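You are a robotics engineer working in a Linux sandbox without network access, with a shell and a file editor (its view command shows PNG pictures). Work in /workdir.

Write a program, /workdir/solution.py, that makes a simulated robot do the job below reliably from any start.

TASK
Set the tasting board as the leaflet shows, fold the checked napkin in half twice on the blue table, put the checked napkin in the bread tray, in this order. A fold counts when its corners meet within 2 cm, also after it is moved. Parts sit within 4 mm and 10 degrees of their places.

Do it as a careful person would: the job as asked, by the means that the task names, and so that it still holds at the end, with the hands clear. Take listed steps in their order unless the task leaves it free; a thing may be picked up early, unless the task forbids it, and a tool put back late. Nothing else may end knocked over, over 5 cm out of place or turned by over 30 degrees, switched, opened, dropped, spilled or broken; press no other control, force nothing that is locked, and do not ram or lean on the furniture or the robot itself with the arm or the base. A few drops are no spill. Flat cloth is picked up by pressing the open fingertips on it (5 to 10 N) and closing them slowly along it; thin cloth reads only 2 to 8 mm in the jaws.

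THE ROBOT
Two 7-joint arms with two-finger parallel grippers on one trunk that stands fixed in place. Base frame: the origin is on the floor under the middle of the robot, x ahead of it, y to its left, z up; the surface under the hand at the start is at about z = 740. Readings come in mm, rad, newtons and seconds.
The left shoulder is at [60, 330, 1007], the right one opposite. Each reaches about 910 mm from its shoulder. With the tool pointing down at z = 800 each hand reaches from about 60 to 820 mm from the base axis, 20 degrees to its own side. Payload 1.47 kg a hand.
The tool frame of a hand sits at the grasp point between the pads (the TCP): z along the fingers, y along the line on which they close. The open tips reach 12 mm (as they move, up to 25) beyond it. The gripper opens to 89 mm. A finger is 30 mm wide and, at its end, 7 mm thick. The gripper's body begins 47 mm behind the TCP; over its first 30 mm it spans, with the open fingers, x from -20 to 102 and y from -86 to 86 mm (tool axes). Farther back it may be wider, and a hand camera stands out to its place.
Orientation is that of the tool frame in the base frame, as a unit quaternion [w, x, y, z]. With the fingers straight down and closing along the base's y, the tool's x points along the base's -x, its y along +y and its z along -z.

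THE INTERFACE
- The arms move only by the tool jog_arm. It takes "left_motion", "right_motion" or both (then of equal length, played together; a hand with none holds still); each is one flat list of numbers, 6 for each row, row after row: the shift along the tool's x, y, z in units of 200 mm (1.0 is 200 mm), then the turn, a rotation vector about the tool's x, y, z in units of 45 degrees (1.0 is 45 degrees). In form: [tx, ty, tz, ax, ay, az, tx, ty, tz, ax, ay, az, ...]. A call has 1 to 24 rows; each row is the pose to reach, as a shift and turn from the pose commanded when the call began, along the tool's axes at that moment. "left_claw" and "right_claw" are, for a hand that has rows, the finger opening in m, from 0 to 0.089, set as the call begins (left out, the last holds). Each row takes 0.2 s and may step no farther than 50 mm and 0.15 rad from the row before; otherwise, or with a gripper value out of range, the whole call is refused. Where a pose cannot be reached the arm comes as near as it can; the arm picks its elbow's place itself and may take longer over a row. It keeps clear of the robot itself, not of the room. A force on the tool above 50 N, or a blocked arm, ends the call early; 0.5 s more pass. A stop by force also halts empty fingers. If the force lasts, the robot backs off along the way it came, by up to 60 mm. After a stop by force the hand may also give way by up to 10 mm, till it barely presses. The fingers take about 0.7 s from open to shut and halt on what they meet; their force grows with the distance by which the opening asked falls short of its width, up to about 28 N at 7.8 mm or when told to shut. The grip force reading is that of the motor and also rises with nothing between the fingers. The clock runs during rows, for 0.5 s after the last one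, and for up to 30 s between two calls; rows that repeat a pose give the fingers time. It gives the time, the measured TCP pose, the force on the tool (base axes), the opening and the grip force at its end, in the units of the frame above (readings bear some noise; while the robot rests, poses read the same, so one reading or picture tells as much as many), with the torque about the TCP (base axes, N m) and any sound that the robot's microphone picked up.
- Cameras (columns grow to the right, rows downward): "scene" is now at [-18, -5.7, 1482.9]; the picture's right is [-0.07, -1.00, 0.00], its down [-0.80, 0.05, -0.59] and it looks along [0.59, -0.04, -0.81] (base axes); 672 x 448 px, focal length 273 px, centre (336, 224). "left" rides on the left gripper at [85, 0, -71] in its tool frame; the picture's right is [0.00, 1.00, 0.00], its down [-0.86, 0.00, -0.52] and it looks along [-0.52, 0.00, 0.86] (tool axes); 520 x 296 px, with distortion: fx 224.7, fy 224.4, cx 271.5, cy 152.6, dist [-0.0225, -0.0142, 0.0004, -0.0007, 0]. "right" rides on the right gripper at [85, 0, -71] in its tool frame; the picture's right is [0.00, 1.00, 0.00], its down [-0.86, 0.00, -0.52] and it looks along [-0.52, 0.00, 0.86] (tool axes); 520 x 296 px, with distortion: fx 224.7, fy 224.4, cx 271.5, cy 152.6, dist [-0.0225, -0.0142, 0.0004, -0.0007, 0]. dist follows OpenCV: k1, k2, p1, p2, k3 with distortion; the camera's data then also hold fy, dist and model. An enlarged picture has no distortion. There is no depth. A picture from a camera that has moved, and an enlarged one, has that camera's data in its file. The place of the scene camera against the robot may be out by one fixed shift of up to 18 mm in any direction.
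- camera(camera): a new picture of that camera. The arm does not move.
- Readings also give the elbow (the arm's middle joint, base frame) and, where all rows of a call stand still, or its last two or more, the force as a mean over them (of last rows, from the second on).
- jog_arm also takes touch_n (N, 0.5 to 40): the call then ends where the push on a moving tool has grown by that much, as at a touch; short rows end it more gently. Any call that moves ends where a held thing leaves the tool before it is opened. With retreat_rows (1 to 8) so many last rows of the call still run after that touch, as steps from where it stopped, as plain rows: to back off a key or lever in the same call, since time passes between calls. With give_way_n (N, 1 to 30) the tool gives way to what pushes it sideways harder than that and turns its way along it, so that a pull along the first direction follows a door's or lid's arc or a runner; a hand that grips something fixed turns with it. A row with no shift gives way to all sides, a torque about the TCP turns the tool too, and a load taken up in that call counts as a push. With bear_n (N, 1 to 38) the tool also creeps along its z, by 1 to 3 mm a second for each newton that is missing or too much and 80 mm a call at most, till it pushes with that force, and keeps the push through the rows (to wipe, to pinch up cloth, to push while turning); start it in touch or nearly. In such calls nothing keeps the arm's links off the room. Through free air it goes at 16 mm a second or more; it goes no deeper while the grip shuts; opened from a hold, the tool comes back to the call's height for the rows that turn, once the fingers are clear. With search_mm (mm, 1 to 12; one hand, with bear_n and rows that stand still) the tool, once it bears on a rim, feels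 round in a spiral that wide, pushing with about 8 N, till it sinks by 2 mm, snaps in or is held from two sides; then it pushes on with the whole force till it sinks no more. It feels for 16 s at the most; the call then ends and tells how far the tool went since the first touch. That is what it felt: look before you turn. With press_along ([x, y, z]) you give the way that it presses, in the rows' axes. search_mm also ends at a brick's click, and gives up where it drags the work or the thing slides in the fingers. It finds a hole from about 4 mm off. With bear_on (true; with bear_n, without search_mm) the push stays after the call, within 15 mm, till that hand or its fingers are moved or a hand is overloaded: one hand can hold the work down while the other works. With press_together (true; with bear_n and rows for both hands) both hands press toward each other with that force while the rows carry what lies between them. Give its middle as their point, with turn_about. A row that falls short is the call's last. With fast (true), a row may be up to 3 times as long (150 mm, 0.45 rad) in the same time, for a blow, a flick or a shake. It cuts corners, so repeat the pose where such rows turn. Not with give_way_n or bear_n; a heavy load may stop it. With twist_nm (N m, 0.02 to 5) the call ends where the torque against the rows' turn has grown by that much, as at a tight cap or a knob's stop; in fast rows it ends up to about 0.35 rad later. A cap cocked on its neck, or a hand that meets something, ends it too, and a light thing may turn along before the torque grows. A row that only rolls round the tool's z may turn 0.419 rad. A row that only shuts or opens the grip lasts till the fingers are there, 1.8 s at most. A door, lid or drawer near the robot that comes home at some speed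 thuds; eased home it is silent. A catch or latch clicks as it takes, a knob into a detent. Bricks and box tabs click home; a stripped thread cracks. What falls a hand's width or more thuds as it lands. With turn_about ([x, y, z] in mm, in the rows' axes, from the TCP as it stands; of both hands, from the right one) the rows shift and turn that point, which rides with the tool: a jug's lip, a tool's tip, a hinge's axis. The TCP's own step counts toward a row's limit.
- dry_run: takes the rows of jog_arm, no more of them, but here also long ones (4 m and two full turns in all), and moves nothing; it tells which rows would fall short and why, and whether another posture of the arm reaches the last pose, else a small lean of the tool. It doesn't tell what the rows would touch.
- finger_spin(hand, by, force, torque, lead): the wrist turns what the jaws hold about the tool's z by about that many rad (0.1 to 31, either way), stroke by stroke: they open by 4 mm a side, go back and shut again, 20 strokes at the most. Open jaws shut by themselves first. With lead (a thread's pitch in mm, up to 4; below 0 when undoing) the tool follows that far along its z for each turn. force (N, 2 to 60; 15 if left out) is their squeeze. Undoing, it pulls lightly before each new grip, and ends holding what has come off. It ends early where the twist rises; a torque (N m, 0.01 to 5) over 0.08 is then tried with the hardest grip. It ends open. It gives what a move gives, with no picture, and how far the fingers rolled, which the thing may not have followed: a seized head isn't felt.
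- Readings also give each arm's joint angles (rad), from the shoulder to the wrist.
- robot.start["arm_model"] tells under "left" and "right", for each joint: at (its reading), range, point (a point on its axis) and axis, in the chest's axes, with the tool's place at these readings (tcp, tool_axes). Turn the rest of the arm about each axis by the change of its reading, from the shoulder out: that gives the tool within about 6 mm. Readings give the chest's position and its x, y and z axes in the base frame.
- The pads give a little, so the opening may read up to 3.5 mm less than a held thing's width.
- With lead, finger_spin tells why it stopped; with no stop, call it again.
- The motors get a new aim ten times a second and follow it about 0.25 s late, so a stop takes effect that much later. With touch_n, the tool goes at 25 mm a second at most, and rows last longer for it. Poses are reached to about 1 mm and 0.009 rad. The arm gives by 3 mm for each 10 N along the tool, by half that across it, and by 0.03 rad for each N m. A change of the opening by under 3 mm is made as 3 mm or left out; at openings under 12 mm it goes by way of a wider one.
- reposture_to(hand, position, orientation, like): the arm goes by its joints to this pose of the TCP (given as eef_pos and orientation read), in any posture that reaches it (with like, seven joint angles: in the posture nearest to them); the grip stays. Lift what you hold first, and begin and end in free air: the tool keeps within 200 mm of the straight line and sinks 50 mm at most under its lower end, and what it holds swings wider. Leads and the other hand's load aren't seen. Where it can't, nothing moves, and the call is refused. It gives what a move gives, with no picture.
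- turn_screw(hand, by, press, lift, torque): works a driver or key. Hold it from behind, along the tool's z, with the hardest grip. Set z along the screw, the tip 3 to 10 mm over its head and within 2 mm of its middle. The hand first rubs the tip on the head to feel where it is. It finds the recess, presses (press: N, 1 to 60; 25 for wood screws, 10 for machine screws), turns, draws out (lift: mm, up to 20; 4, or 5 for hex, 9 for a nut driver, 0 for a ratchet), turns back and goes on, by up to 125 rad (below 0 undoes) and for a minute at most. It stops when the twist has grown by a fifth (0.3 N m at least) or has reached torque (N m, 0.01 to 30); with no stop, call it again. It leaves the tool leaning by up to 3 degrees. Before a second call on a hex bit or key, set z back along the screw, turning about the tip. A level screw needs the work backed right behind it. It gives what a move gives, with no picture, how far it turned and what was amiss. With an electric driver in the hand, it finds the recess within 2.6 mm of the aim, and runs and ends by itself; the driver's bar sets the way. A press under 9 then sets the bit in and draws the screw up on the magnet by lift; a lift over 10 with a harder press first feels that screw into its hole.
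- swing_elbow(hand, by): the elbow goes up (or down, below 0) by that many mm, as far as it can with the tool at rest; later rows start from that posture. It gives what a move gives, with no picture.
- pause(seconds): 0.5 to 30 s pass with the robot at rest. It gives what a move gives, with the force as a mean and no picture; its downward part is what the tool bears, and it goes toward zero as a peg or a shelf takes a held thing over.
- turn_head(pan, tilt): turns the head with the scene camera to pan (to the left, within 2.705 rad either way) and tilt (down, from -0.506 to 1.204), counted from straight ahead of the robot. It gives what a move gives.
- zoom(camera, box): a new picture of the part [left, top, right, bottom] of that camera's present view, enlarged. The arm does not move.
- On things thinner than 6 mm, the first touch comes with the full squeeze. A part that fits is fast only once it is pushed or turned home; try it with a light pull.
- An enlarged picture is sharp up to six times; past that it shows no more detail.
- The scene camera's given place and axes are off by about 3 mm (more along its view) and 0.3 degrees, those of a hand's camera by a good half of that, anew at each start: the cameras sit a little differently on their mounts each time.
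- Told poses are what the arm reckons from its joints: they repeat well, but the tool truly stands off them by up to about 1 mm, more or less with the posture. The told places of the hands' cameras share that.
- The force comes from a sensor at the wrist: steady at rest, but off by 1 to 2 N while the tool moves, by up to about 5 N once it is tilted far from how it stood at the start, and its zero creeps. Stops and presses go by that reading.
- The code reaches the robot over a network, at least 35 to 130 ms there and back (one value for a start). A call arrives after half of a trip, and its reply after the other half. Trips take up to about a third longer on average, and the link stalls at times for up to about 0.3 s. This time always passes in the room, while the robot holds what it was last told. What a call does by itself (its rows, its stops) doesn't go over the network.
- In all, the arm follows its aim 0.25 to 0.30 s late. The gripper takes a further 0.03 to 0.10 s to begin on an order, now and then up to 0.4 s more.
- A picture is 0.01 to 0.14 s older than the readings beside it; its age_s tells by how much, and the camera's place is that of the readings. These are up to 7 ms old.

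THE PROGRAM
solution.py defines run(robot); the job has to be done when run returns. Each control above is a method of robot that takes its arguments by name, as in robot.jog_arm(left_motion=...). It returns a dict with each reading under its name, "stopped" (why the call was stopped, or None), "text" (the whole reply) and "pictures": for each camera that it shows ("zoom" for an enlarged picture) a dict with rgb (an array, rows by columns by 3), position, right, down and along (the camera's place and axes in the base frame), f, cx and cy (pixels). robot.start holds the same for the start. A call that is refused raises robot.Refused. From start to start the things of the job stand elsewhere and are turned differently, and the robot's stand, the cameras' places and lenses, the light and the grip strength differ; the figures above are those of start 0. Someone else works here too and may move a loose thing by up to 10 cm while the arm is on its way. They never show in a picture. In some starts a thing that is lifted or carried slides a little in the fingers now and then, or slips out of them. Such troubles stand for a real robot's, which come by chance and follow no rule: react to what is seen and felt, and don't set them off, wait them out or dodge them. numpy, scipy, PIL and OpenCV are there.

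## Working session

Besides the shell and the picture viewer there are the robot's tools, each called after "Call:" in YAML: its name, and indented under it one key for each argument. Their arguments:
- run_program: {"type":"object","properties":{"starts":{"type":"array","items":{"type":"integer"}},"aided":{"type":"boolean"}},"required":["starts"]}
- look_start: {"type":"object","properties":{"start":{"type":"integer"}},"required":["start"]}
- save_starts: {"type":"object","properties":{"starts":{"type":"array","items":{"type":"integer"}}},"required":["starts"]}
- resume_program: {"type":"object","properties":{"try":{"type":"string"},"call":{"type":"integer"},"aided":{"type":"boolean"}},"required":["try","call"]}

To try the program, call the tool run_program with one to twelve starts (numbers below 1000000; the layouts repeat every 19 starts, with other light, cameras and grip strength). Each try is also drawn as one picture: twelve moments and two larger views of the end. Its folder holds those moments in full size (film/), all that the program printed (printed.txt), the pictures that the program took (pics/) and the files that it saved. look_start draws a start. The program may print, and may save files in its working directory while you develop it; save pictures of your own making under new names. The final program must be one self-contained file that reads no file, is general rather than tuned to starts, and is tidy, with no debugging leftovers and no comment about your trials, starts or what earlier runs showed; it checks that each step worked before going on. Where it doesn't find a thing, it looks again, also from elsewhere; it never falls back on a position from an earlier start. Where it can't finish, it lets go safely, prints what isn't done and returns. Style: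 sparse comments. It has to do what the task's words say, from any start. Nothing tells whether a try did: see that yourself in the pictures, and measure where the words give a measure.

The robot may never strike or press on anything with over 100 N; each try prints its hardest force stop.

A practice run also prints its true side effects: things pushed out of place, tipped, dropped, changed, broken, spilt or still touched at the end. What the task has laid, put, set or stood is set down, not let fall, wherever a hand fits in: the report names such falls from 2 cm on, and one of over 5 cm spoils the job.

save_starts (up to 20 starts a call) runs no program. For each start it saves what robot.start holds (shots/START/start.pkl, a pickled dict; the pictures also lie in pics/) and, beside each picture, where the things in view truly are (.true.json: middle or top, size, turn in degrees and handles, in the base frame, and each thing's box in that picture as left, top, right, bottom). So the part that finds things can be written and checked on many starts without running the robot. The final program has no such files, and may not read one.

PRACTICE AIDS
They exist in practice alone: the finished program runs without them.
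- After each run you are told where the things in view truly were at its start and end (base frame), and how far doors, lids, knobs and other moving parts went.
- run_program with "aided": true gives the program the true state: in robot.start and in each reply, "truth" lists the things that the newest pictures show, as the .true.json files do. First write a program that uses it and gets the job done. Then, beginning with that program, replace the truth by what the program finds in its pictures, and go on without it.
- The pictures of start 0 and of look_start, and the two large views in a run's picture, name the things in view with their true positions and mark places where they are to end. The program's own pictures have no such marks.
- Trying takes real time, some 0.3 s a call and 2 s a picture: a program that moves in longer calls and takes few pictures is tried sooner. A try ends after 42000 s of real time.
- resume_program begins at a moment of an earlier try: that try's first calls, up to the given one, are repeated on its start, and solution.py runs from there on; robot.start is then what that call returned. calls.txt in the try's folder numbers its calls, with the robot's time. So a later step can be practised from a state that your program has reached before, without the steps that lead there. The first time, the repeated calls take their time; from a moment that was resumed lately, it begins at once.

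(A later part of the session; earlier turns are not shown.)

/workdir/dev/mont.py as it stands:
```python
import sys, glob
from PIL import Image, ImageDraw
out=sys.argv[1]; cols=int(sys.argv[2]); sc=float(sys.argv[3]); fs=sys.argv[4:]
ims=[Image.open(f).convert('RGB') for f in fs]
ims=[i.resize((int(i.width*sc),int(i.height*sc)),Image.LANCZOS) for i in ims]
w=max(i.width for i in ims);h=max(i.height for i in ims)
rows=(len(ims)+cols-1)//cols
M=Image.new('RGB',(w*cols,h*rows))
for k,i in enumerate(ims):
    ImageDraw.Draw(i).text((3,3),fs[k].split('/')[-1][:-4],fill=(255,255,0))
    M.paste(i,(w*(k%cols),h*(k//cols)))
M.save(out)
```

Call:
resume_program:
  try: "072_start2"
  call: 48
  aided: true

```text
start 2: the program ran to its end; ended at 130 s after 37 calls; force stops 0; side effects: none; picture: runs/073_start2/film.png
truly, at the start (base frame, mm): beer tasting board middle [658.0, -468.0, 751.0], turned -83.0 degrees; tasting glass middle [503.0, -350.0, 784.0], turned -160.0 degrees; wheat beer card middle [370.0, -458.0, 770.0], turned -90.0 degrees; tasting glass middle [437.0, -478.0, 784.0], turned 7.0 degrees; pale beer card middle [370.0, -326.0, 770.0], turned -90.0 degrees; tasting glass middle [297.0, -544.0, 784.0], turned 68.0 degrees; amber beer card middle [370.0, -524.0, 770.0], turned -90.0 degrees; tasting glass middle [490.0, -584.0, 784.0], turned -143.0 degrees; hoppy beer card middle [370.0, -392.0, 770.0], turned -90.0 degrees; checked napkin middle [557.0, -44.0, 740.0], its own corners [[376.0, 147.0, 741.0], [369.0, -215.0, 741.0], [729.0, -229.0, 741.0], [735.0, 134.0, 742.0]], 100% lying open; blue table top [645.0, -80.0, 740.0], turned -90.0 degrees; bread tray top [636.0, 301.0, 745.0], turned -116.0 degrees
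truly, at the end (base frame, mm): beer tasting board middle [658.0, -468.0, 751.0], turned -83.0 degrees; tasting glass middle [503.0, -350.0, 784.0], turned -160.0 degrees; wheat beer card middle [370.0, -458.0, 770.0], turned -90.0 degrees; tasting glass middle [437.0, -478.0, 784.0], turned 7.0 degrees; pale beer card middle [370.0, -326.0, 770.0], turned -90.0 degrees; tasting glass middle [297.0, -544.0, 784.0], turned 68.0 degrees; amber beer card middle [370.0, -524.0, 770.0], turned -90.0 degrees; tasting glass middle [490.0, -584.0, 784.0], turned -143.0 degrees; hoppy beer card middle [370.0, -392.0, 770.0], turned -90.0 degrees; checked napkin middle [643.0, 301.0, 749.0], its own corners [[683.0, 178.0, 747.0], [677.0, 188.0, 748.0], [684.0, 190.0, 751.0], [682.0, 189.0, 746.0]], 26% lying open; blue table top [645.0, -80.0, 740.0], turned -90.0 degrees; bread tray top [636.0, 301.0, 745.0], turned -116.0 degrees; domed lid middle [530.0, 785.0, 748.0], turned -90.0 degrees; strawberry tiramisu cup middle [530.0, 875.0, 770.0], turned -50.0 degrees
spine 54.92624550665169 [ 615. -121.  749.] [459. -19. 749.]
w3 4.0
pinched u [1, -4, 7, -3] v [5, -3, -5, 3] z [2, 5, 1, 0] SPREAD 13 at [575, 124]
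end 0.0 0 23
[[543, -61, 145], [452, -2, 91], [440, 106, 38], [519, 181, -16], [601, 200, -46], [626, 258, -36], [646, 316, -28], [670, 371, -26]]
0 u [1, -4, 6, -3] v [5, -3, -6, 3] z [2, 5, 1, 0] SPREAD 13 at [589, 94]
1 u [2, -4, 6, -3] v [5, -2, -6, 3] z [2, 5, 1, 0] SPREAD 13 at [597, 36]
2 u [1, -5, 7, -3] v [5, -3, -5, 2] z [2, 5, 1, 0] SPREAD 12 at [597, 65]
3 u [1, -5, 7, -3] v [5, -1, -5, 1] z [7, 10, 6, 5] SPREAD 13 at [682, 186]
w4 2.9
tray u [0, -4, 7, -3] v [5, -1, -5, 1] z [7, 10, 6, 5] SPREAD 13 at [682, 186]
```

```bash
cd /workdir; python3 dev/mont.py pics/m.png 3 0.9 $(ls runs/073_start2/pics/*left.png runs/073_start2/pics/*zoom.png | sort | tail -6); grep -n "stop\|STOP" runs/073_start2/log.txt | head; tail -22 runs/073_start2/log.txt | cut -c1-130
```

```text
6:6 jog_ar touch_down<pinch<take | l [539.3, -67.4, 767.5] F[0.5, -0.2, 1.5] w32.4 STOP stopped in row 1 (left hand): the force on the tool changed by as much
12 jog_ar pinch<take | l [546.4, -53.4, 773.8] F[0.5, -0.2, 0.3] w4.0
13 camera look<take
14 camera truth<corners<rel<take
15 jog_ar  | l [436.5, 31.6, 812.0] F[0.3, 0.2, 0.2] w2.9
16 camera truth<corners<rel
17 zoom look
18 jog_ar  | l [519.2, 180.9, 812.2] F[0.1, -0.4, 0.0] w2.9
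19 camera truth<corners<rel
20 zoom look
21 jog_ar  | l [618.7, 237.7, 812.4] F[0.1, -0.5, 0.4] w2.9
22 camera truth<corners<rel
23 zoom look
24 jog_ar  | l [671.4, 370.5, 782.9] F[0.1, -0.1, 3.1] w2.9
25 camera truth<corners<rel
26 zoom look
27 jog_ar grip<let_go | l [671.1, 370.5, 781.5] F[0.5, -0.2, 0.3] w23.8
28 jog_ar let_go | l [670.5, 370.7, 880.9] F[0.4, -0.5, 0.0] w23.8
29 jog_ar park | l [333.6, 559.3, 949.1] F[0.6, -0.1, -0.1] w23.8
30 jog_ar park | l [260.1, 599.9, 960.1] F[0.4, -0.5, 0.5] w23.8
31 repost park
32 camera truth<corners<rel
33 zoom look
```

View /workdir/pics/m.png

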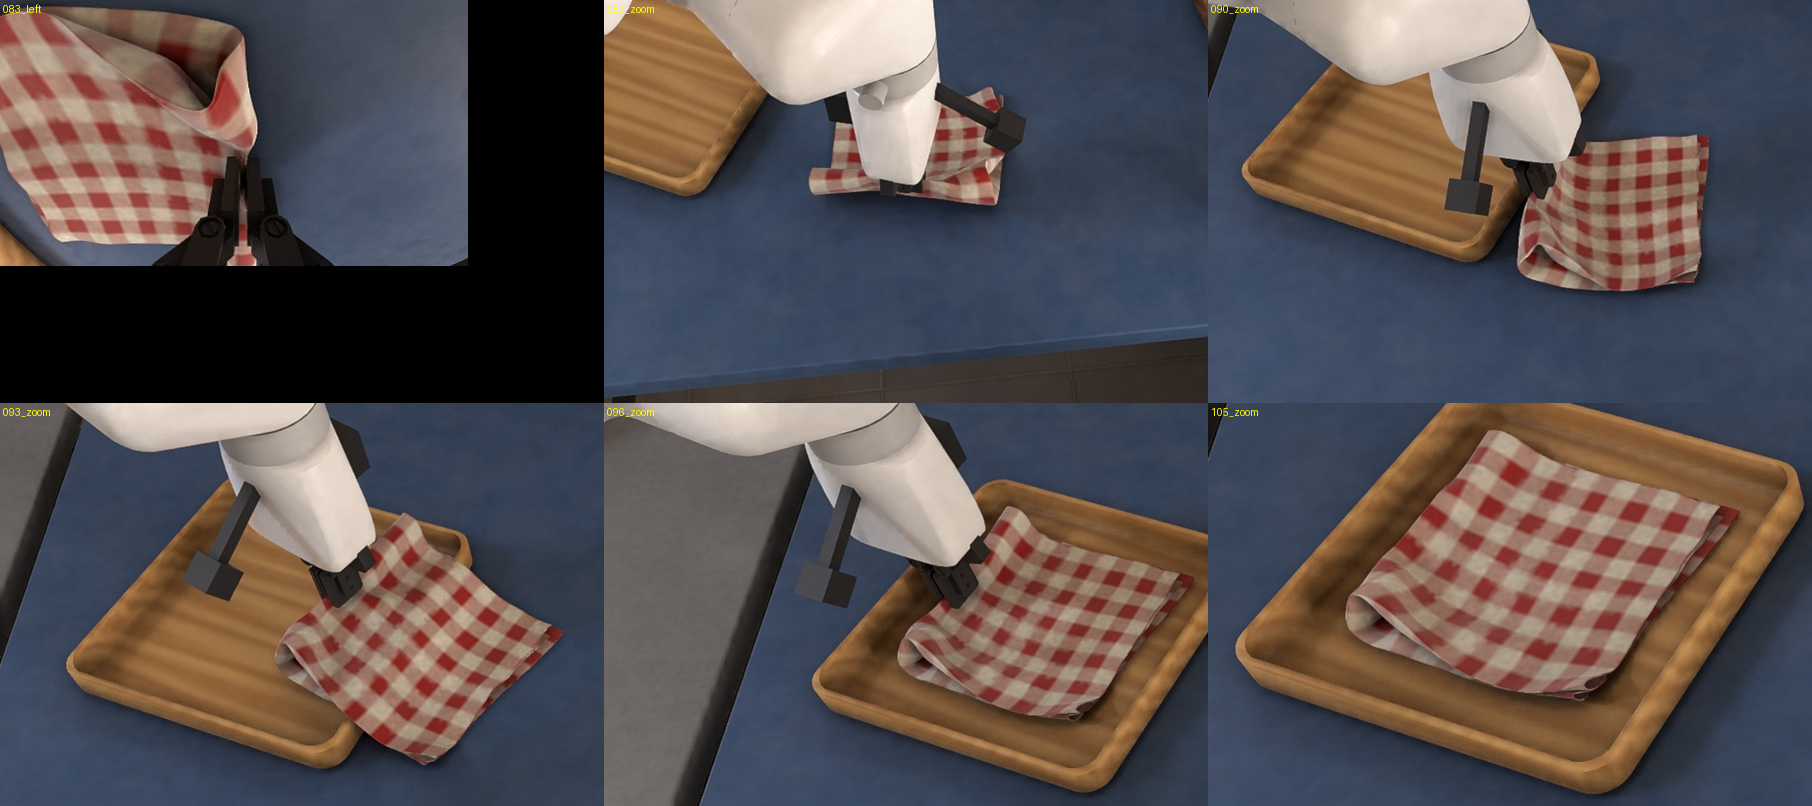

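```bash
cd /workdir && cat src/sight.py
```

```text
# ---------------------------------------------------------------- seeing the board and its parts

BOARD_SIZE, BOARD_TOP, SEAT = (296.0, 108.0), 762.0, 749.0
PLACES = (-108.0, -36.0, 36.0, 108.0)
RIM_RADIUS, RIM_HEIGHT = 24.8, 86.3
CARD_WIDTH, CARD_HEIGHT, RACK_SEAT = 44.0, 50.0, 745.0
CARDS = {"white": (0, 0.3, 0.7), "yellow": (0.3, 1, -0.8), "red": (1, -1, 0), "green": (-0.75, 1, -0.25)}


def is_table(rgb):
    r, g, b = channels(rgb)
    return (b > 1.3 * r) & (b > 1.15 * g)


def blobs(mask, least):
    labels = ndimage.label(mask)[0]
    return [labels == i for i in 1 + np.flatnonzero(np.bincount(labels.ravel())[1:] > least)]


def hull(mask):
    filled = np.zeros(mask.shape, np.uint8)
    if mask.any():
        cv2.fillConvexPoly(filled, cv2.convexHull(cv2.findNonZero(mask.astype(np.uint8))), 1)
    return filled > 0


def table_top(rgb):
    """The table with all that stands on it, in a picture from above."""
    blue = ndimage.binary_opening(is_table(rgb), iterations=2)
    return hull(np.any([np.zeros_like(blue)] + blobs(blue, blue.sum() / 20), 0))


def has_colour(rgb, colour):
    r, g, b = channels(rgb)
    if colour == "white":
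        return (r < 1.14 * g) & (b > 0.79 * g) & (b < 1.12 * g) & (g > 72)
    if colour == "yellow":
        return (b < 0.47 * g) & (r > g) & (r < 1.42 * g) & (g > 50)
    if colour == "red":
        return (r > 2.15 * g) & (r > 50)
    return (g > 1.1 * r) & (g > 1.2 * b)


def fit_edges(view, centre, angle, marks, reaches, play=0.5):
    """Shifts and turns a model till its marks lie on edges; also counts those that do.

    A mark is a point, its outward normal and the mix of log colours that rises across it.
    """
    points, normals, mixes = (np.array(m, float) for m in zip(*marks))
    for reach in reaches:
        turn = Rotation.from_rotvec(angle * UP)
        p, n, steps = turn.apply(points), turn.apply(normals), span(-reach, reach, 0.2)
        colours = np.log(view.sample(centre + p[:, None] + steps[:, None] * n[:, None]) + 6)
        rise = ndimage.gaussian_filter1d((colours * mixes[:, None]).sum(2), 3, axis=1, order=1)
        clear = (rise.max(1) > 0.015) & view.sees(centre + p, 4)
        if clear.sum() < 12:
            return centre, angle, 0
        found = np.array([peak(r) for r in rise]) * 0.2 - reach
        change, good = robust_solve(np.c_[n[:, :2], np.cross(p, n)[:, 2]][clear], found[clear], play)
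        centre, angle = centre + [*change[:2], 0], angle + change[2]
    return centre, angle, good.sum()


def outline_marks(view, centre, angle, size):
    """Marks on the silhouette of a wooden block that stands on the table, its top's middle at `centre`."""
    marks = []
    for n, t, depth, length in ((X, Y, *size), (-X, Y, *size), (Y, X, *size[::-1]), (-Y, X, *size[::-1])):
        facing = (view.eye - centre) @ heading(angle + bearing(n)) > depth / 2
        edge = n * depth / 2 + facing * (TABLE - centre[2]) * UP
        marks += [(edge + s * t, n, [-0.5, 0, 0.5]) for s in span(24 - length / 2, length / 2 - 24, 6)]
    return marks


def find_block(view, size, top):
    """Middle and turn of the wooden block of that size on the blue table."""
    points = grid((top + TABLE) / 2 * UP, X, span(100, 1000, 4), Y, span(-850, 850, 4))
    rgb = view.sample(points)
    r, g, b = channels(rgb)
    wood = ((r > 1.3 * b) & (g > 1.08 * b) & (r < 2.2 * g) & table_top(rgb)).astype(np.float32)
    table = is_table(rgb).astype(np.float32)
    offsets = grid(np.zeros(3), X, span(-220, 220, 4), Y, span(-220, 220, 4))
    best = (0.0, None, None)
    for angle in span(0, PI, PI / 45):
        out = np.max([np.abs(offsets @ heading(angle + a)) - s / 2 for a, s in zip((0, PI / 2), size)], 0)
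        inside, band = (m.astype(np.float32) / m.sum() for m in (out < 0, (out > 6) & (out < 26)))
        score = cv2.filter2D(wood, -1, inside - band) + 0.3 * cv2.filter2D(table, -1, band)
        if score.max() > best[0]:
            best = (score.max(), at_height(points.reshape(-1, 3)[score.argmax()], top), angle)
    if best[0] < 0.55:
        raise Failed("the board or the tray is not in sight")
    return best[1:]


class Board:
    """The tasting board: `along` runs from the first place to the last, `front` to the slots."""

    def __init__(self, centre, angle):
        self.centre, self.angle = centre, angle
        self.along, self.front = heading(angle), heading(angle - PI / 2)
        self.wells = [centre + u * self.along - 16 * self.front for u in PLACES]
        self.slots = [centre + u * self.along + 40 * self.front for u in PLACES]

    def distance(self, p):
        """How far p is outside the board's outline."""
        return np.max([abs((p - self.centre) @ a) - s / 2 for a, s in zip((self.along, self.front), BOARD_SIZE)], 0)

    def fitted(self, view, reaches, wells=range(4), slots=range(4)):
        """The board set on its outline and on those wells and slots, and how well it fits."""
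        dark = [1 / 3] * 3
        marks = outline_marks(view, self.centre, self.angle, BOARD_SIZE)
        for k in wells:
            marks += [([PLACES[k], 16, 0] + 23.5 * heading(a), heading(a), dark) for a in span(0, 6.1, PI / 14)]
        for k, s in itertools.product(slots, (-1, 1)):
            marks += [([PLACES[k] + u, s * 2.25 - 40, 0], s * Y, dark) for u in span(-20, 20, 2.5)]
            marks += [([PLACES[k] + s * 23, v - 40, 0], s * X, dark) for v in span(-1.2, 1.2, 0.3)]
        centre, angle, count = fit_edges(view, self.centre, self.angle, marks, reaches)
        return Board(centre, angle), count


def goldness(rgb):
    return np.log((rgb[..., 1] + 6) / (rgb[..., 2] + 6))


def find_rims(view, centre, radius):
    """Clearness and middle of the level gold rims at the height of `centre`, the clearest first."""
    steps = span(-radius - 30, radius + 30)
    points = grid(centre, X, steps, Y, steps)
    gold = cv2.GaussianBlur(goldness(view.sample(points)), (0, 0), 0.6)
    score = np.zeros_like(gold)
    for a in span(0, 6.2, PI / 20):
        inner, on, outer = (np.roll(gold, -np.round((RIM_RADIUS + d) * heading(a)[:2]).astype(int), (0, 1))
                            for d in (-3.5, 0, 3.5))
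        score += np.clip(on - np.maximum(inner, outer), -0.05, 0.1) / 4
    score = cv2.GaussianBlur(score, (0, 0), 0.5)[30:-30, 30:-30]
    points, rims = points[30:-30, 30:-30], []
    while score.max() > 0.25:
        rims.append((score.max(), points.reshape(-1, 3)[score.argmax()]))
        score[np.linalg.norm(points - rims[-1][1], axis=2) < 35] = 0
    return rims


def fit_rim(view, centre, reach=5.0, tolerance=3.0):
    """The middle of the rim near `centre`, or None. Its size tells if it is at another height."""
    height = centre[2]
    normals = np.array([heading(a) for a in span(0, 6.2, PI / 36)])
    for reach in (reach, 3.0, 2.0):
        steps = span(-reach - 3, reach + 3, 0.2)
        gold = goldness(view.sample(centre + (RIM_RADIUS + steps)[:, None] * normals[:, None]))
        ridge = -ndimage.gaussian_filter1d(gold, 5, axis=1, order=2)[:, 15:-15]
        clear = (ridge.max(1) > 0.001) & view.sees(centre + (RIM_RADIUS + reach) * normals, 4)
        if clear.sum() < 20:
            return None
        found = np.array([peak(r) for r in ridge]) * 0.2 - reach
        change, good = robust_solve(np.c_[normals[:, :2], np.ones(len(found))][clear], found[clear], 0.5)
        centre = view.eye + (centre + [*change[:2], 0] - view.eye) * RIM_RADIUS / (RIM_RADIUS + change[2])
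    if abs(centre[2] - height) < tolerance:
        centre = view.at_height(centre, height)
    return centre if good.sum() >= 24 else None


def standing_card(view, patch):
    """The middle and direction of the top edge of an upright card that covers these points of the table."""
    top = RACK_SEAT + CARD_HEIGHT
    middle = view.at_height(patch.mean(0), top - 17)
    upright = view.at_height(middle + 17 * UP, patch[0, 2]) - view.at_height(middle - 17 * UP, patch[0, 2])
    spread = 12 * np.cov(patch[:, :2].T) - np.outer(upright[:2], upright[:2])
    return at_height(middle, top), bearing(np.linalg.eigh(spread)[1][:, 1])


def fit_card(view, top, angle, colour):
    """The middle and direction of a standing card's top edge, seen edge-on from above; or None."""
    def level(along, across):
        points = grid(top, heading(away), along, heading(away + PI / 2), across)
        return np.log(view.sample(points) + 6) @ CARDS[colour]

    away, fall = wrap(angle, bearing(top - view.eye), PI), -np.array(CARDS[colour])
    sides = [([u, s * 1.5, 0], s * Y, fall) for s in (-1, 1) for u in span(-16, 14, 2)]
    end = [([CARD_WIDTH / 2, v, 0], X, fall) for v in span(-0.8, 0.8, 0.2)]
    across = ndimage.gaussian_filter1d(level(span(-12, 8), span(-15, 15, 0.5)).mean(0), 2)
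    top = top + (peak(across) / 2 - 15) * heading(away + PI / 2)
    top, away, _ = fit_edges(view, top, away, sides, (3,), 1.2)
    along = level(span(0, 45, 0.5), span(-0.5, 0.5, 0.5)).mean(1)
    top = top + (np.argmax(along < np.median(along[:16]) - 0.25) / 2 - CARD_WIDTH / 2) * heading(away)
    top, away, count = fit_edges(view, top, away, sides + end, (2.5, 2), 1.2)
    return (top, wrap(away, angle, PI)) if count >= 24 else None


def card_face(view, near, colour):
    """The points of the table's level at which a picture shows the card's colour."""
    points = grid(at_height(near, TABLE + 3), X, span(-70, 70), Y, span(-70, 70))
    mask = ndimage.binary_opening(has_colour(view.sample(points), colour), iterations=2)
    patches = [points[m] for m in blobs(ndimage.binary_closing(mask, iterations=2), 300)]
    return min(patches, key=lambda p: apart(p.mean(0), near)) if patches else None


def fit_flat_card(view, face, colour):
    """The middle of a card that lies flat on the bare table and the way to its top, where the print is; or None."""
    fall = -np.array(CARDS[colour])
    marks = [([s * CARD_HEIGHT / 2, v, 0], s * X, fall) for s in (-1, 1) for v in span(-18, 18, 3)]
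    marks += [([u, s * CARD_WIDTH / 2, 0], s * Y, fall) for s in (-1, 1) for u in span(-18, 18, 3)]
    turn = math.radians(cv2.minAreaRect(face[:, :2].astype(np.float32))[2])
    fits = [fit_edges(view, face.mean(0), turn + a, marks, (7, 3, 2)) for a in (0, PI / 2)]
    middle, angle, count = max(fits, key=lambda fit: fit[2])
    up, side = heading(angle), heading(angle + PI / 2)
    around = is_table(view.sample(grid(middle, up, span(-30, 30, 3), side, [-40, -30, 30, 40])))
    if count < 32 or around.mean() < 0.8:
        return None
    face = np.log(view.sample(grid(middle, up, span(-21, 21, 0.5), side, span(-18, 18, 0.5))) + 6)
    ink = np.square(face - np.median(face, (0, 1))).sum((1, 2))
    return middle, angle + (PI if ink[:42].sum() > ink[43:].sum() else 0)


def stripe_end(view, p, along, mix, play):
    """The end of a level stripe of card thickness that runs back from near p, within `play` to the side."""
    across, us, vs = np.cross(UP, along), span(-16, 10, 0.2), span(-play - 2.6, play + 2.6, 0.2)
    level = np.log(view.sample(grid(p, along, us, across, vs)) + 20) @ mix
    rise = ndimage.gaussian_filter1d(level[10:45].mean(0), 2, order=1)
    side = 13 + peak(rise[5:-21] - rise[21:-5])
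    fall = -ndimage.gaussian_filter1d(level[:, round(side) - 3:round(side) + 4].mean(1), 2, order=1)
    if fall.max() < 0.02:
        raise Failed("the card is not beside its slot")
    return p + (us[0] + 0.2 * peak(fall)) * along + (vs[0] + 0.2 * side) * across


def card_to_slot(view, foot, outward, board, k):
    """The shift and turn that take a card, which stands on the wood beside its slot, over that slot.

    Both are measured at their ends that face the camera; `outward` points that way along the card.
    """
    front = [([u, -BOARD_SIZE[1] / 2, 0], -Y, [-0.5, 0, 0.5]) for u in span(-144, 144, 1.5)]
    board = Board(*fit_edges(view, board.centre, board.angle, front, (6, 2))[:2])
    turn = wrap(board.angle - bearing(outward), 0, PI)
    along = heading(bearing(outward) + turn)
    card = stripe_end(view, foot + CARD_WIDTH / 2 * outward, outward, list(CARDS.values())[k], 3)
    slot = stripe_end(view, board.slots[k] + 23 * along, along, [-0.5, -0.5, 0], 0)
    return (slot - 23 * along) - (card - CARD_WIDTH / 2 * outward), turn


def find_board(view, before):
    """The board as the scene camera sees it, the same way round as before."""
    centre, angle = find_block(view, BOARD_SIZE, BOARD_TOP)
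    guesses = [Board(centre, angle), Board(centre, angle + PI)]
    if before:
        guesses = [Board(centre, wrap(angle, before.angle, PI)), before]
    board, count = max((g.fitted(view, (12, 5, 2)) for g in guesses), key=lambda fit: fit[1])
    if count < (50 if before else 110):
        raise Failed("the board is not in sight")
    return board


class Survey:
    """The right half of the table: the board, the glasses, the cards and the room between them."""

    def __init__(self, arms, board=None):
        arms.park(["right"], {"right": 1.5 * PI})
        self.middle = middle = np.array([500.0, -360.0, TABLE])
        self.view = view = arms.look("scene", [middle, middle + 100 * UP], 320, tiles=2)
        self.board = find_board(view, board)
        self.points = grid(middle, X, span(-380, 380, 2), Y, span(-380, 380, 2))
        rgb = view.sample(self.points)
        self.bare = 2 * ndimage.distance_transform_edt(ndimage.binary_closing(is_table(rgb), iterations=2))
        self.table = table_top(rgb)
        napkin = Cloth(view, middle, 380, 2.0)
        self.free = ~(ndimage.binary_dilation(napkin.mask, iterations=4) & (napkin.area > 4000))
        behind = self.points[..., 0] > self.board.centre[0] - 60
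        paper = has_colour(rgb, "white") & self.table & self.free & behind & ~self.through_glasses(view)
        paper = largest(ndimage.binary_closing(ndimage.binary_opening(paper, iterations=2), iterations=5))
        paper = hull(paper) & (paper.sum() > 1200)
        self.leaflet = 2 * ndimage.distance_transform_edt(paper)
        self.free &= ~ndimage.binary_dilation(paper, iterations=3)
        self.glasses, self.cards = [], {}
        self.add(view)

    def through_glasses(self, view):
        heights = span(SEAT, SEAT + 90, 10)
        return np.any([apart(view.at_height(self.points, z), well) < 31 for z in heights for well in self.board.wells], 0)

    def add(self, view):
        """Notes the glasses and cards in a picture that are not known yet."""
        for _, rim in find_rims(view, self.middle + RIM_HEIGHT * UP, 380):
            raised = view.at_height(rim, SEAT + RIM_HEIGHT)
            rim = raised if self.board.distance(raised) < 0 else rim
            if len(self.glasses) < 4 and all(apart(rim, g) > 40 for g in self.glasses):
                self.glasses.append(rim)
        rgb = view.sample(self.points)
        for colour in CARDS.keys() - self.cards.keys():
            mask = has_colour(rgb, colour) & self.free
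            if colour == "white":
                mask &= ~self.through_glasses(view)
            mask = ndimage.binary_opening(ndimage.binary_closing(mask, iterations=2), iterations=2)
            patches = [m for m in blobs(mask, 60) if m.sum() < 900 and self.table[m].all()]
            if patches:
                patch = self.points[max(patches, key=lambda m: np.sum(rgb[m].max(1) - 80 * (colour == "white")))]
                self.cards[colour] = standing_card(view, patch)

    def loose_glasses(self, filled):
        return [g for g in self.glasses if all(apart(g, self.board.wells[k]) > 35 for k in filled)]

    def search(self, arms, found):
        """Goes over the table with the hand's camera till `found` holds."""
        for x, y in ((350, -560), (350, -400), (350, -240), (620, -240), (620, -400), (620, -560)):
            if found():
                return
            rise(arms)
            arms.move({"right": within_reach("right", np.array([x, y, 990.0]), 1.5 * PI)}, {"right": 89}, rest=2)
            self.add(arms.look("right"))
        if not found():
            raise Failed("a glass or card is not in sight")

    def value(self, image, p):
        index = (np.asarray(p) - self.points[0, 0])[..., :2] / 2
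        return ndimage.map_coordinates(image, np.moveaxis(np.atleast_2d(index), -1, 0), order=1, mode="nearest")
```

```bash
cd /workdir && cat src/board.py; cat dev/m_board.py dev/off.py
```

```text
# ---------------------------------------------------------------- setting the board

R = "right"
CLEAR = 915.0


def low_route(survey, start, goal, obstacles, wary=2.5, own=70):
    """Points for the foot of a carried thing: low, and over bare table if it can be, so that a slip does no harm.

    An obstacle is a middle, the distance to keep from it and the height of its top.
    What the survey shows within `own` of the start is the thing itself.
    """
    cells, bare = survey.points[::5, ::5], survey.bare[::5, ::5]
    raised = (survey.board.distance(cells) < 35) | (bare < 26) & (apart(cells, start) >= own)
    height = np.where(raised, BOARD_TOP, TABLE)
    for centre, radius, top in obstacles:
        near = apart(cells, centre) < min(radius, apart(centre, start) - 8, apart(centre, goal) - 8)
        height[near] = np.maximum(height[near], top)
    cost = 1 + wary * np.clip(1 - bare / 45, 0, 1) + np.maximum(height - BOARD_TOP, 0) / 8 + survey.leaflet[::5, ::5]
    index = np.arange(cost.size).reshape(cost.shape)
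    links = [(index[1:-1, 1:-1].ravel(), np.roll(index, (i, j), (0, 1))[1:-1, 1:-1].ravel(), math.hypot(i, j))
             for i, j in itertools.product((-1, 0, 1), repeat=2) if i or j]
    a, b, w = (np.concatenate(v) for v in zip(*[(a, b, d * cost.ravel()[b]) for a, b, d in links]))
    cells = cells.reshape(-1, 3)
    first, last = (np.argmin(np.linalg.norm((cells - p)[:, :2], axis=1)) for p in (start, goal))
    before = dijkstra(sparse.csr_matrix((w, (a, b)), (cost.size,) * 2), indices=first, return_predecessors=True)[1]
    chain = [last]
    while before[chain[0]] >= 0:
        chain.insert(0, before[chain[0]])
    route = np.vstack([start, start, cells[chain[1:-1]], goal, goal])
    route[1:-1] = ndimage.uniform_filter1d(route, 3, axis=0)[1:-1]
    route[:, 2] = ndimage.maximum_filter1d(height.ravel()[[first, first, *chain[1:-1], last, last]], 5) + 14
    return route


def carry_along(arms, route, yaw, below, turn_at=0):
    """Takes the point `below` the TCP along the route, turning to `yaw` at one of its points."""
    before = arms.pose(R)[3]
    poses = [within_reach(R, p, before, below) for p in route[:turn_at + 1]]
    arms.follow({R: poses + [within_reach(R, p, yaw, below) for p in route[turn_at:]]}, step=15)


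def settle(arms, goal, below=0.0):
    """Goes to a pose, and on till the readings put the point `below` the TCP in its place."""
    arms.move({R: goal}, rest=1)
    for _ in range(3):
        error = goal[:3] - arms.tcp(R) + below * (axes(goal) - arms.tool(R))[:, 2]
        if np.linalg.norm(error) < 0.25:
            break
        arms.shift_by([R], error, rest=1)


def rise(arms):
    arms.move({R: within_reach(R, at_height(arms.tcp(R), max(CLEAR, arms.tcp(R)[2])), arms.pose(R)[3])})


def travel(arms, p, yaw, opening):
    rise(arms)
    arms.move({R: within_reach(R, at_height(p, CLEAR), yaw)}, {R: opening})


def camera_room(survey, p, yaw):
    """How far the hand's camera keeps from the leaflet, and the wrist from its stop; negative if they do not."""
    housing = [p - 105 * heading(yaw) + s * heading(yaw + PI / 2) for s in (-35, 35)]
    return min(15 - survey.value(survey.leaflet, housing).max() / 2, 100 * (2.75 - abs(wrap(yaw - middle_yaw(p)))))


def board_yaw(survey, p):
    """The yaw at which the jaws close across the board at p."""
    yaws = [wrist_yaw(survey.board.angle + a, p) for a in (0, PI)]
    return max(yaws, key=lambda yaw: camera_room(survey, p, yaw) + math.cos(yaw) - 0.7 * math.sin(yaw))


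def refit_board(arms, view, board, wells, slots):
    """The board by the part of the hand's picture that lies above the fingers; None if it is not there."""
    view.rgb = view.rgb[:int(view.project(arms.tcp(R) + arms.tool(R) @ [15, 0, 25])[1])]
    board, count = board.fitted(view, (8, 3, 2), wells, slots)
    return board if count >= 20 else None


def press_down(arms, goal, depth, below):
    """Lowers what is held from `goal` till it bears. Returns the depth still missing and where it bears."""
    settle(arms, goal, below)
    force, torque = arms.force(R), arms.torque(R)
    arms.shift_by([R], (depth + 8) * axes(goal)[:, 2], touch_n=2.5, step=4)
    arms.shift_by([R], [0, 0, 0], rest=4, bear_n=4)
    force, torque = arms.force(R) - force, arms.torque(R) - torque
    contact = (np.cross(UP, torque) - below * at_height(force, 0)) / max(force[2], 1)
    return depth - (goal[2] - arms.tcp(R)[2]), contact


def back_up(arms, z):
    arms.move({R: shifted(arms.pose(R), (z - arms.tcp(R)[2]) * UP)}, step=6)


def glass_yaw(survey, glass, wanted):
    """The yaw nearest to `wanted` at which the open fingers and the camera have room at this glass."""
    others = [(g, 28) for g in survey.glasses if apart(g, glass) > 30]
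    others += [(top + u * heading(angle), 4) for top, angle in survey.cards.values() for u in (-20, 0, 20)]

    def room(yaw):
        gaps = [math.hypot(max(abs((p - glass) @ heading(yaw)) - 15, 0),
                           max(abs((p - glass) @ heading(yaw + PI / 2)) - 50, 0)) - r for p, r in others]
        return min(gaps + [camera_room(survey, glass, yaw), 8])

    return max((wrist_yaw(wanted + a, glass) for a in span(-PI, PI, PI / 18)),
               key=lambda yaw: room(yaw) - 0.5 * abs(yaw - wanted))


def pick_glass(arms, rim, yaw):
    """Grips the glass from above. Returns its rim's middle."""
    travel(arms, rim, yaw, 72)
    for _ in range(3):
        arms.move({R: within_reach(R, rim + 50 * UP, yaw)}, rest=1)
        view = arms.look(R, rim, 50)
        rims = [r for z in (TABLE, SEAT, BOARD_TOP) for r in find_rims(view, at_height(rim, z + RIM_HEIGHT), 20)]
        rim = fit_rim(view, max(rims, key=lambda r: r[0])[1]) if rims else None
        if rim is None:
            break
        if apart(rim, arms.tcp(R)) < 5:
            arms.move({R: within_reach(R, rim + 30 * UP, yaw)})
            if arms.move({R: within_reach(R, rim - 5 * UP, yaw)}, touch_n=4):
                break
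            arms.grip({R: 42})
            if 46 < arms.width(R) < 57:
                return rim
            arms.grip({R: 72})
            break
    raise Failed("the glass is not where it was")


def rim_in_hand(arms, view, expected):
    """The middle of the held glass's rim in tool axes."""
    for slid in (0, 8, 16):
        rim = fit_rim(view, arms.tcp(R) + arms.tool(R) @ (expected + slid * UP), 7, 0)
        if rim is not None and arms.width(R) > 46:
            return (rim - arms.tcp(R)) @ arms.tool(R)
    raise Failed("the glass is not in the hand")


def seat_glass(arms, goal, below):
    """Lowers the held glass into the well under it, moving away from wherever it bears on the rim."""
    for _ in range(7):
        missing, contact = press_down(arms, goal, BOARD_TOP + 4 - SEAT, below)
        if missing < 2:
            return
        back_up(arms, goal[2])
        goal = shifted(goal, -unit(contact) * (1.5 if missing < 8 else 2.5))
    raise Failed("the glass does not go into its well")


def place_glass(arms, survey, filled):
    """Stands one more glass in a well. Returns the number of that well."""
    board = survey.board
    empty = [k for k in range(4) if k not in filled]
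    survey.search(arms, lambda: survey.loose_glasses(filled))
    loose = survey.loose_glasses(filled)
    glass, k = min(itertools.product(loose, empty), key=lambda pair: apart(pair[0], board.wells[pair[1]]))
    yaw = board_yaw(survey, board.wells[k])
    rim = pick_glass(arms, glass, glass_yaw(survey, glass, yaw))
    gripped = (rim - arms.tcp(R)) @ arms.tool(R)
    first_seen = rim_in_hand(arms, arms.look(R), gripped)
    others = [g for g in loose if g is not glass] + [board.wells[j] for j in filled]
    obstacles = [(g, 80, SEAT + 90) for g in others]
    obstacles += [(top + u * heading(angle), 44, top[2]) for top, angle in survey.cards.values() for u in (-20, 0, 20)]
    route = low_route(survey, rim, board.wells[k], obstacles)
    edge = max(1, int(np.argmax([board.distance(p) < 60 for p in route])))
    held, way_back = gripped, route[:0]
    try:
        for leg in (route[:edge], route[edge:]):
            room = [min([apart(p, g) for g in others] + [80]) for p in leg]
            carry_along(arms, leg, yaw, held[2] + RIM_HEIGHT, int(np.argmax(room)))
            way_back = np.vstack([leg[::-1], way_back])
            arms.shift_by([R], [0, 0, 0])
            view = arms.look(R)
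            held = gripped + rim_in_hand(arms, view, first_seen) - first_seen
            seen = refit_board(arms, view, board, empty, range(4))
            board = seen or board
        if not seen:
            raise Failed("the board is not where it was")
        below = held[2] + RIM_HEIGHT
        goal = within_reach(R, board.wells[k] + 4 * UP + held[0] * heading(yaw), wrap(board.angle, yaw, PI), below)
        seat_glass(arms, goal, below)
    except Failed:
        if len(way_back) and arms.width(R) > 46:
            carry_along(arms, way_back, arms.pose(R)[3], held[2] + RIM_HEIGHT)
        raise
    arms.grip({R: 66})
    arms.move({R: shifted(arms.pose(R), 62 * UP)}, rest=1)
    expected = at_height(board.wells[k], SEAT + RIM_HEIGHT)
    rim = fit_rim(arms.look(R, expected, 40), expected, 7, 5)
    if rim is None or np.linalg.norm(rim - expected) > 4.5:
        raise Failed("the glass does not stand in its well")
    return k


def hand_room(survey, route, yaw):
    """How far the hand's body keeps from the glasses and the leaflet while the fingertips are on the table."""
    offsets = np.reshape(survey.board.wells, (-1, 1, 3)) - route
    gaps = np.hypot(np.maximum(np.abs(offsets @ heading(yaw) + 41) - 61, 0),
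                    np.maximum(np.abs(offsets @ heading(yaw + PI / 2)) - 55, 0))
    return min(gaps.min() - 28, *(camera_room(survey, p, yaw) + 5 for p in route))


def roomy_yaw(survey, route, yaws):
    return max((wrist_yaw(yaw, route[0]) for yaw in yaws),
               key=lambda yaw: min(hand_room(survey, np.array(route), yaw), 15) - abs(yaw - PI))


def clear_spot(survey, colour):
    """A place on the bare table with room for a leaning hand to its left and right."""
    cells, bare = survey.points[::5, ::5], survey.bare[::5, ::5]
    bare = np.where(apart(cells, survey.cards[colour][0]) < 60, np.maximum(bare, 30), bare)
    room = np.minimum(2 * bare, 80)
    for p in [top for c, (top, _) in survey.cards.items() if c != colour] + survey.board.wells + survey.board.slots:
        offset = p - cells
        room = np.minimum(room, np.hypot(offset[..., 0], offset[..., 1] - offset[..., 1].clip(-150, 230)) - 10)
    return cells.reshape(-1, 3)[np.argmax(room - apart(cells, [480, -300]) / 8)]


def look_at_card(arms, survey, near, colour):
    """The middle of a fallen card as seen from above and, if it lies flat and free, its exact pose."""
    for _ in range(3):
        yaw = roomy_yaw(survey, [near], span(0, 6.2, PI / 12))
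        travel(arms, near, yaw, 54)
        arms.move({R: within_reach(R, at_height(near + 40 * heading(yaw), 880), yaw)}, rest=1)
        view = arms.look(R, at_height(near, TABLE), 70)
        face = card_face(view, near, colour)
        if face is None:
            break
        if apart(face.mean(0), near) < 25:
            return face.mean(0), fit_flat_card(view, face, colour)
        near = face.mean(0)
    raise Failed(f"the {colour} card is not where it was")


def route_on_table(survey, start, goal):
    return low_route(survey, start, goal, [(well, 90, SEAT + 90) for well in survey.board.wells], wary=30)


def drag_card(arms, survey, middle, spot):
    """Draws a fallen card into the open under the shut fingertips."""
    route = route_on_table(survey, middle, spot)
    yaw = roomy_yaw(survey, route, span(0, 6.2, PI / 12))
    travel(arms, middle, yaw, 0)
    arms.move({R: within_reach(R, at_height(middle, SEAT + 95), yaw, 25)})
    if not arms.move({R: within_reach(R, at_height(middle, TABLE - 5), yaw, 25)}, touch_n=2.5) or arms.tcp(R)[2] > 815:
        raise Failed("the fallen card is out of reach")
    arms.shift_by([R], [0, 0, 0], rest=4, bear_n=4)
    for leg in np.array_split(route, math.ceil(len(route) / 10)):
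        z = arms.tcp(R)[2] + 25 * arms.tool(R)[2, 2]
        arms.follow({R: [within_reach(R, at_height(p, z), yaw, 25) for p in leg]}, step=6, bear_n=4)


def grip_edges(arms, goal):
    """Takes a flat card by its side edges with the fingertips on the table."""
    arms.move({R: shifted(goal, 50 * UP)}, {R: 54})
    touch_down(arms, {R: goal})
    arms.shift_by([R], [0, 0, 0], rest=3, bear_n=2)
    arms.shift_by([R], 1.0 * UP)
    arms.grip({R: 36})
    if arms.width(R) < 39:
        raise Failed("the card is not in the hand")


def lay_card_ready(arms, survey, colour):
    """Brings a fallen card to a clear spot, flat and with its top to the left. Returns its pose."""
    near, spot = survey.cards[colour][0], clear_spot(survey, colour)
    for _ in range(6):
        middle, flat = look_at_card(arms, survey, near, colour)
        if flat and apart(middle, spot) < 15 and abs(wrap(flat[1] - PI / 2)) < 0.15:
            return flat
        yaw = flat and roomy_yaw(survey, [middle], [flat[1], flat[1] + PI])
        if flat and hand_room(survey, middle[None], yaw) > 12:
            travel(arms, middle, yaw, 54)
            grip_edges(arms, fingertips_at(at_height(flat[0], TABLE), yaw, 54))
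            height = arms.tcp(R)[2]
            route = route_on_table(survey, middle, spot)
            arms.follow({R: [pose(at_height(p, height + 12), yaw) for p in route]}, step=15)
            arms.move({R: pose(arms.tcp(R), wrist_yaw(yaw + PI / 2 - flat[1], spot))})
            arms.shift_by([R], -14 * UP, touch_n=2.5)
            arms.grip({R: 54})
        else:
            drag_card(arms, survey, middle, spot)
        near = spot
    raise Failed(f"the {colour} card cannot be laid flat")


def stand_card(arms, middle, angle):
    """Takes a flat card with a leaning hand and tips it upright. Returns its top edge and direction."""
    up = heading(angle)
    goal = fingertips_at(at_height(middle, TABLE), angle, 54, -up[:2])
    travel(arms, middle, angle, 54)
    arms.move({R: shifted(goal, 130 * UP)})
    grip_edges(arms, goal)
    now, held = arms.pose(R), (middle - 1.5 * UP - arms.tcp(R)) @ arms.tool(R)
    turning = [shifted(now, np.r_[0, 0, 0, 0, a * up[:2]]) for a in np.linspace(0, PI / 2, 14)]
    arms.follow({R: [pose(middle + 35 * UP - axes(P) @ held, P[3], P[4:]) for P in turning]}, step=15, rest=2)
    arms.shift_by([R], -20 * UP, touch_n=2, step=3)
    arms.shift_by([R], [0, 0, 0], rest=4, bear_n=2)
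    arms.grip({R: 56})
    arms.shift_by([R], 70 * UP, step=15)
    return at_height(middle, TABLE + CARD_HEIGHT), angle - PI / 2


def find_standing_card(arms, top, angle, colour, yaw):
    """Centres the hand over a card. Returns its top edge and direction, or None if it does not stand there."""
    travel(arms, top, yaw, 22)
    for height in (870, 845, 845, 845):
        arms.move({R: within_reach(R, at_height(top, height), wrap(angle, yaw, PI))}, rest=1)
        view = arms.look(R, top, 40)
        face, found = card_face(view, top, colour), fit_card(view, top, angle, colour)
        if not found or face is not None and len(face) > 1100:
            return None
        if height < 870 and apart(found[0], top) < 1.5 and abs(found[1] - angle) < 0.03:
            return found
        top, angle = found
    return None


def pick_card(arms, survey, colour, turn):
    """Grips a card by its faces, standing it up first if it has fallen. Returns the middle of its top edge.

    A card in the rack is taken with the hand turned by `turn` against it, so that its front stays in front.
    """
    top, angle = survey.cards[colour]
    in_rack = abs(wrap(angle, -PI / 2, PI) + PI / 2) < 0.4
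    yaw = wrist_yaw(wrap(angle, -PI / 2, PI) + turn, top) if in_rack else wrap(angle, middle_yaw(top), PI)
    found = find_standing_card(arms, top, angle, colour, yaw)
    if not found:
        top, angle = stand_card(arms, *lay_card_ready(arms, survey, colour))
        found = find_standing_card(arms, top, angle, colour, wrap(angle, middle_yaw(top), PI))
    if found:
        top, yaw = found[0], wrap(found[1], arms.pose(R)[3], PI)
        settle(arms, within_reach(R, top + 36 * UP, yaw))
        if not arms.move({R: within_reach(R, top + 8 * UP, yaw)}, touch_n=4):
            arms.grip({R: 0})
            if 1.2 < arms.width(R) < 5:
                return top
        arms.grip({R: 22})
    raise Failed(f"the {colour} card is not where it was")


def slot_in(arms, goal, depth, below):
    """Lowers the held card into the slot under it, feeling for the slot if it bears on the rim."""
    along, across = heading(goal[3]), heading(goal[3] + PI / 2)
    for u, v in ((0, 0), (0, 0.8), (0, -0.8), (1.3, 0), (-1.3, 0), (1.3, 1), (-1.3, 1), (1.3, -1), (-1.3, -1)):
        if press_down(arms, shifted(goal, u * along + v * across), depth, below)[0] < 5:
            return
        back_up(arms, goal[2])
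    raise Failed("the card does not go into its slot")


def insert_card(arms, board, k, yaw, below):
    """Stands the held card on the wood beside its slot, looks, and moves it over into the slot."""
    arms.move({R: within_reach(R, board.slots[k] + 7 * board.front + 14 * UP, yaw, below)}, rest=1)
    board = refit_board(arms, arms.look(R), board, [], range(k, 4)) or board
    beside = within_reach(R, board.slots[k] + 7 * board.front + 12 * UP, wrap(board.angle, yaw, PI), below)
    slid = press_down(arms, beside, 12, below)[0]
    if abs(slid) > 2:
        arms.grip({R: 12})
        arms.grip({R: 0})
    below += slid
    foot, outward = at_height(arms.tcp(R) + below * arms.tool(R)[:, 2], BOARD_TOP), -heading(arms.pose(R)[3])
    try:
        shift, turn = card_to_slot(arms.look(R, foot + 22 * outward, 22), foot, outward, board, k)
        goal = shifted(arms.pose(R), np.r_[shift + 3.5 * UP, turn])
    finally:
        back_up(arms, arms.tcp(R)[2] + 3.5)
    slot_in(arms, goal, BOARD_TOP + 2.5 - SEAT, below)
    return board


def look_at_slot(arms, board, k):
    """The top edge of the card in the k-th slot, or None, and whether it is home; the hand is over that slot."""
    top = at_height(board.slots[k], SEAT + CARD_HEIGHT)
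    arms.move({R: within_reach(R, top + 48 * UP, arms.pose(R)[3])})
    arms.grip({R: 22}, rest=1)
    found = fit_card(arms.look(R, top, 35), top, board.angle, list(CARDS)[k])
    return found, bool(found) and abs((found[0] - top) @ board.along) < 5 and apart(found[0], top) < 10


def place_card(arms, survey, k, again):
    """Stands the k-th card in the k-th slot, with the face that was to the front still to the front."""
    board, colour = survey.board, list(CARDS)[k]
    yaw = board_yaw(survey, board.slots[k])
    if again:
        travel(arms, board.slots[k], yaw, 22)
        found, home = look_at_slot(arms, board, k)
        if home:
            return
        if found and apart(found[0], board.slots[k]) < 15:
            survey.cards[colour] = found
    survey.search(arms, lambda: colour in survey.cards)
    top = pick_card(arms, survey, colour, yaw - board.angle)
    home, below = arms.pose(R), arms.tcp(R)[2] - top[2] + CARD_HEIGHT
    obstacles = [(well, 56, SEAT + 90) for well in board.wells]
    obstacles += [(p + u * heading(a), 32, SEAT + CARD_HEIGHT) for u in (-20, 0, 20) for p, a in
                  [(s, board.angle) for s in board.slots[:k]] + [survey.cards[c] for c in list(CARDS)[k + 1:] if c in survey.cards]]
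    route = low_route(survey, top, board.slots[k] + 7 * board.front, obstacles, own=0)
    arms.shift_by([R], 18 * UP, step=6)
    room = [min([apart(p, o[0]) for o in obstacles] + [50]) for p in route]
    carry_along(arms, route, yaw, below, int(np.argmax(room)))
    try:
        board = insert_card(arms, board, k, yaw, below)
    except Failed:
        if arms.width(R) > 1.2:
            carry_along(arms, route[::-1], home[3], below, len(route) - 1 - int(np.argmax(room)))
            slot_in(arms, shifted(home, 17 * UP), 17, below)
            arms.grip({R: 22})
        raise
    arms.grip({R: 13})
    if not look_at_slot(arms, board, k)[1]:
        raise Failed(f"the {colour} card does not stand in its slot")


def attempt(arms, step, tries=4):
    """Runs a step, and again after a failure; the step is told how often it has failed."""
    for failures in range(tries):
        try:
            return step(failures)
        except (Failed, arms.robot.Refused) as problem:
            make_safe(arms)
            if failures == tries - 1:
                raise Failed(str(problem))
            print(f"{problem}; trying again")


def make_safe(arms):
    """Sets down whatever the hands hold, and raises them."""
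    for h in HANDS:
        if arms.last[h + "_grasp_force"] > 8 and arms.width(h) > 1:
            if arms.move({h: shifted(arms.pose(h), (TABLE + 15 - arms.tcp(h)[2]) * UP)}, touch_n=3):
                arms.grip({h: min(arms.width(h) + 14, 89)})
        arms.shift_by([h], max(CLEAR - arms.tcp(h)[2], 0) * UP, give_way_n=25)


def set_board(arms):
    def survey():
        nonlocal board
        seen = Survey(arms, board)
        board = seen.board
        return seen

    def calibrate(_):
        seen = survey()
        near = board.centre - 70 * X
        travel(arms, near, wrist_yaw(1.5 * PI, near), 89)
        arms.shift_by([R], [0, 0, 0], rest=3)
        close, count = board.fitted(arms.look(R), (25, 12, 5, 2))
        if count < 60:
            raise Failed("the board is not where it was")
        arms.calibrate_scene(seen.view, board.wells + board.slots, close.wells + close.slots)

    board, filled = None, []
    attempt(arms, calibrate)
    for _ in range(4):
        filled.append(attempt(arms, lambda _: place_glass(arms, survey(), filled)))
    for k in range(4):
        attempt(arms, lambda failures: place_card(arms, survey(), k, failures), 5)


_pd = press_down
def press_down(arms, goal, depth, below):
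    m, c = _pd(arms, goal, depth, below)
    print(f'[{m:.1f} {c[0]:.0f},{c[1]:.0f}]' if abs(m) > 2 else '.', end=''); return m, c
_rh = rim_in_hand
def rim_in_hand(arms, view, e):
    r = _rh(arms, view, e)
    if np.abs(r - e).max() > 2.5: print('rim', (r - e).round(1), end='')
    return r
COUNTS=[]
_rb = refit_board
def refit_board(arms, view, board, wells, slots):
    r=_rb(arms, view, board, wells, slots)
    if r is None: print('nofit', end=' ')
    return r
_ff=fit_flat_card
def fit_flat_card(v,f,c):
    r=_ff(v,f,c); print('face',f.mean(0)[:2].round(),len(f),r and round(math.degrees(r[1]))); return r
_se=Survey.search
def search(self,arms,found):
    if not found(): print('SEARCH',end=' ')
    return _se(self,arms,found)
Survey.search=search
def run(robot):
    arms = Arms(Logged(robot))
    try:
        arms.calibrate_hand(R); arms.park(['left'])
        set_board(arms); arms.park([R]); print('DONE')
    except (Failed, robot.Refused) as e: print('FAILED', e)
import sys,json,glob,math,numpy as np,cv2
sys.path.insert(0,'/workdir/dev')
def use(*fs):
    g=sys._getframe(1).f_globals
    for f in fs: exec(compile(open(f'/workdir/src/{f}.py').read(),f,'exec'),g)
    globals().update({k:v for k,v in g.items() if k[0]!='_'})
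def pic(f):
    j=json.load(open(f[:-4]+'.json')); j['rgb']=cv2.imread(f)[...,::-1].copy(); return j
def zooms(run): return sorted(glob.glob(f'/workdir/runs/{run}/pics/*zoom.png'))
def view(f,cam,shift=0.0):
    v=View(pic(f),shift); v.rgb*=colour_gain(pic(f.rsplit('/',1)[0]+f'/000_{cam}.png')['rgb']); return v
def show(ims,cols=None,name='m'):
    ims=[np.clip(i,0,255).astype(np.uint8) for i in ims]; ims=[np.dstack([i]*3) if i.ndim==2 else i for i in ims]
    cols=cols or len(ims); h=max(i.shape[0] for i in ims); w=max(i.shape[1] for i in ims); M=np.zeros((h*-(-len(ims)//cols),w*cols,3),np.uint8)
    for k,i in enumerate(ims): M[h*(k//cols):h*(k//cols)+i.shape[0],w*(k%cols):w*(k%cols)+i.shape[1]]=i
    cv2.imwrite(f'/workdir/pics/{name}.png',M[...,::-1])
MOUNT=np.array([[0,1,0],[-0.857,0,-0.516],[-0.516,0,0.857]])
def tool_of(v): 
    u,_,w=np.linalg.svd(v.axes.T@MOUNT); return u@w
def hand_view(f,shift):
    v=view(f,'right'); R=tool_of(v); tcp=v.eye-R@[85,0,-71]; v.eye=v.eye+R@shift; return v,tcp,R
def mosaics(run):
    Z=[f for f in zooms(run) if pic(f)['position'][2]>1400]; out=[]; i=0
    while i+3<len(Z):
        P=[pic(f) for f in Z[i:i+4]]
        if len({p['f'] for p in P})==1 and abs(P[0]['cx']-P[1]['cx']-672)<3:
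            v=View(dict(P[0],rgb=np.vstack([np.hstack([P[0]['rgb'],P[1]['rgb']]),np.hstack([P[2]['rgb'],P[3]['rgb']])]))); v.rgb*=colour_gain(pic(f'/workdir/runs/{run}/pics/000_scene.png')['rgb']); v.name=Z[i][-12:-9]; out.append(v); i+=4
        else: i+=1
    return out
class Fake:
    def __init__(s,v): s.v=v
    def park(s,*a,**k): pass
    def look(s,*a,**k): return s.v
```

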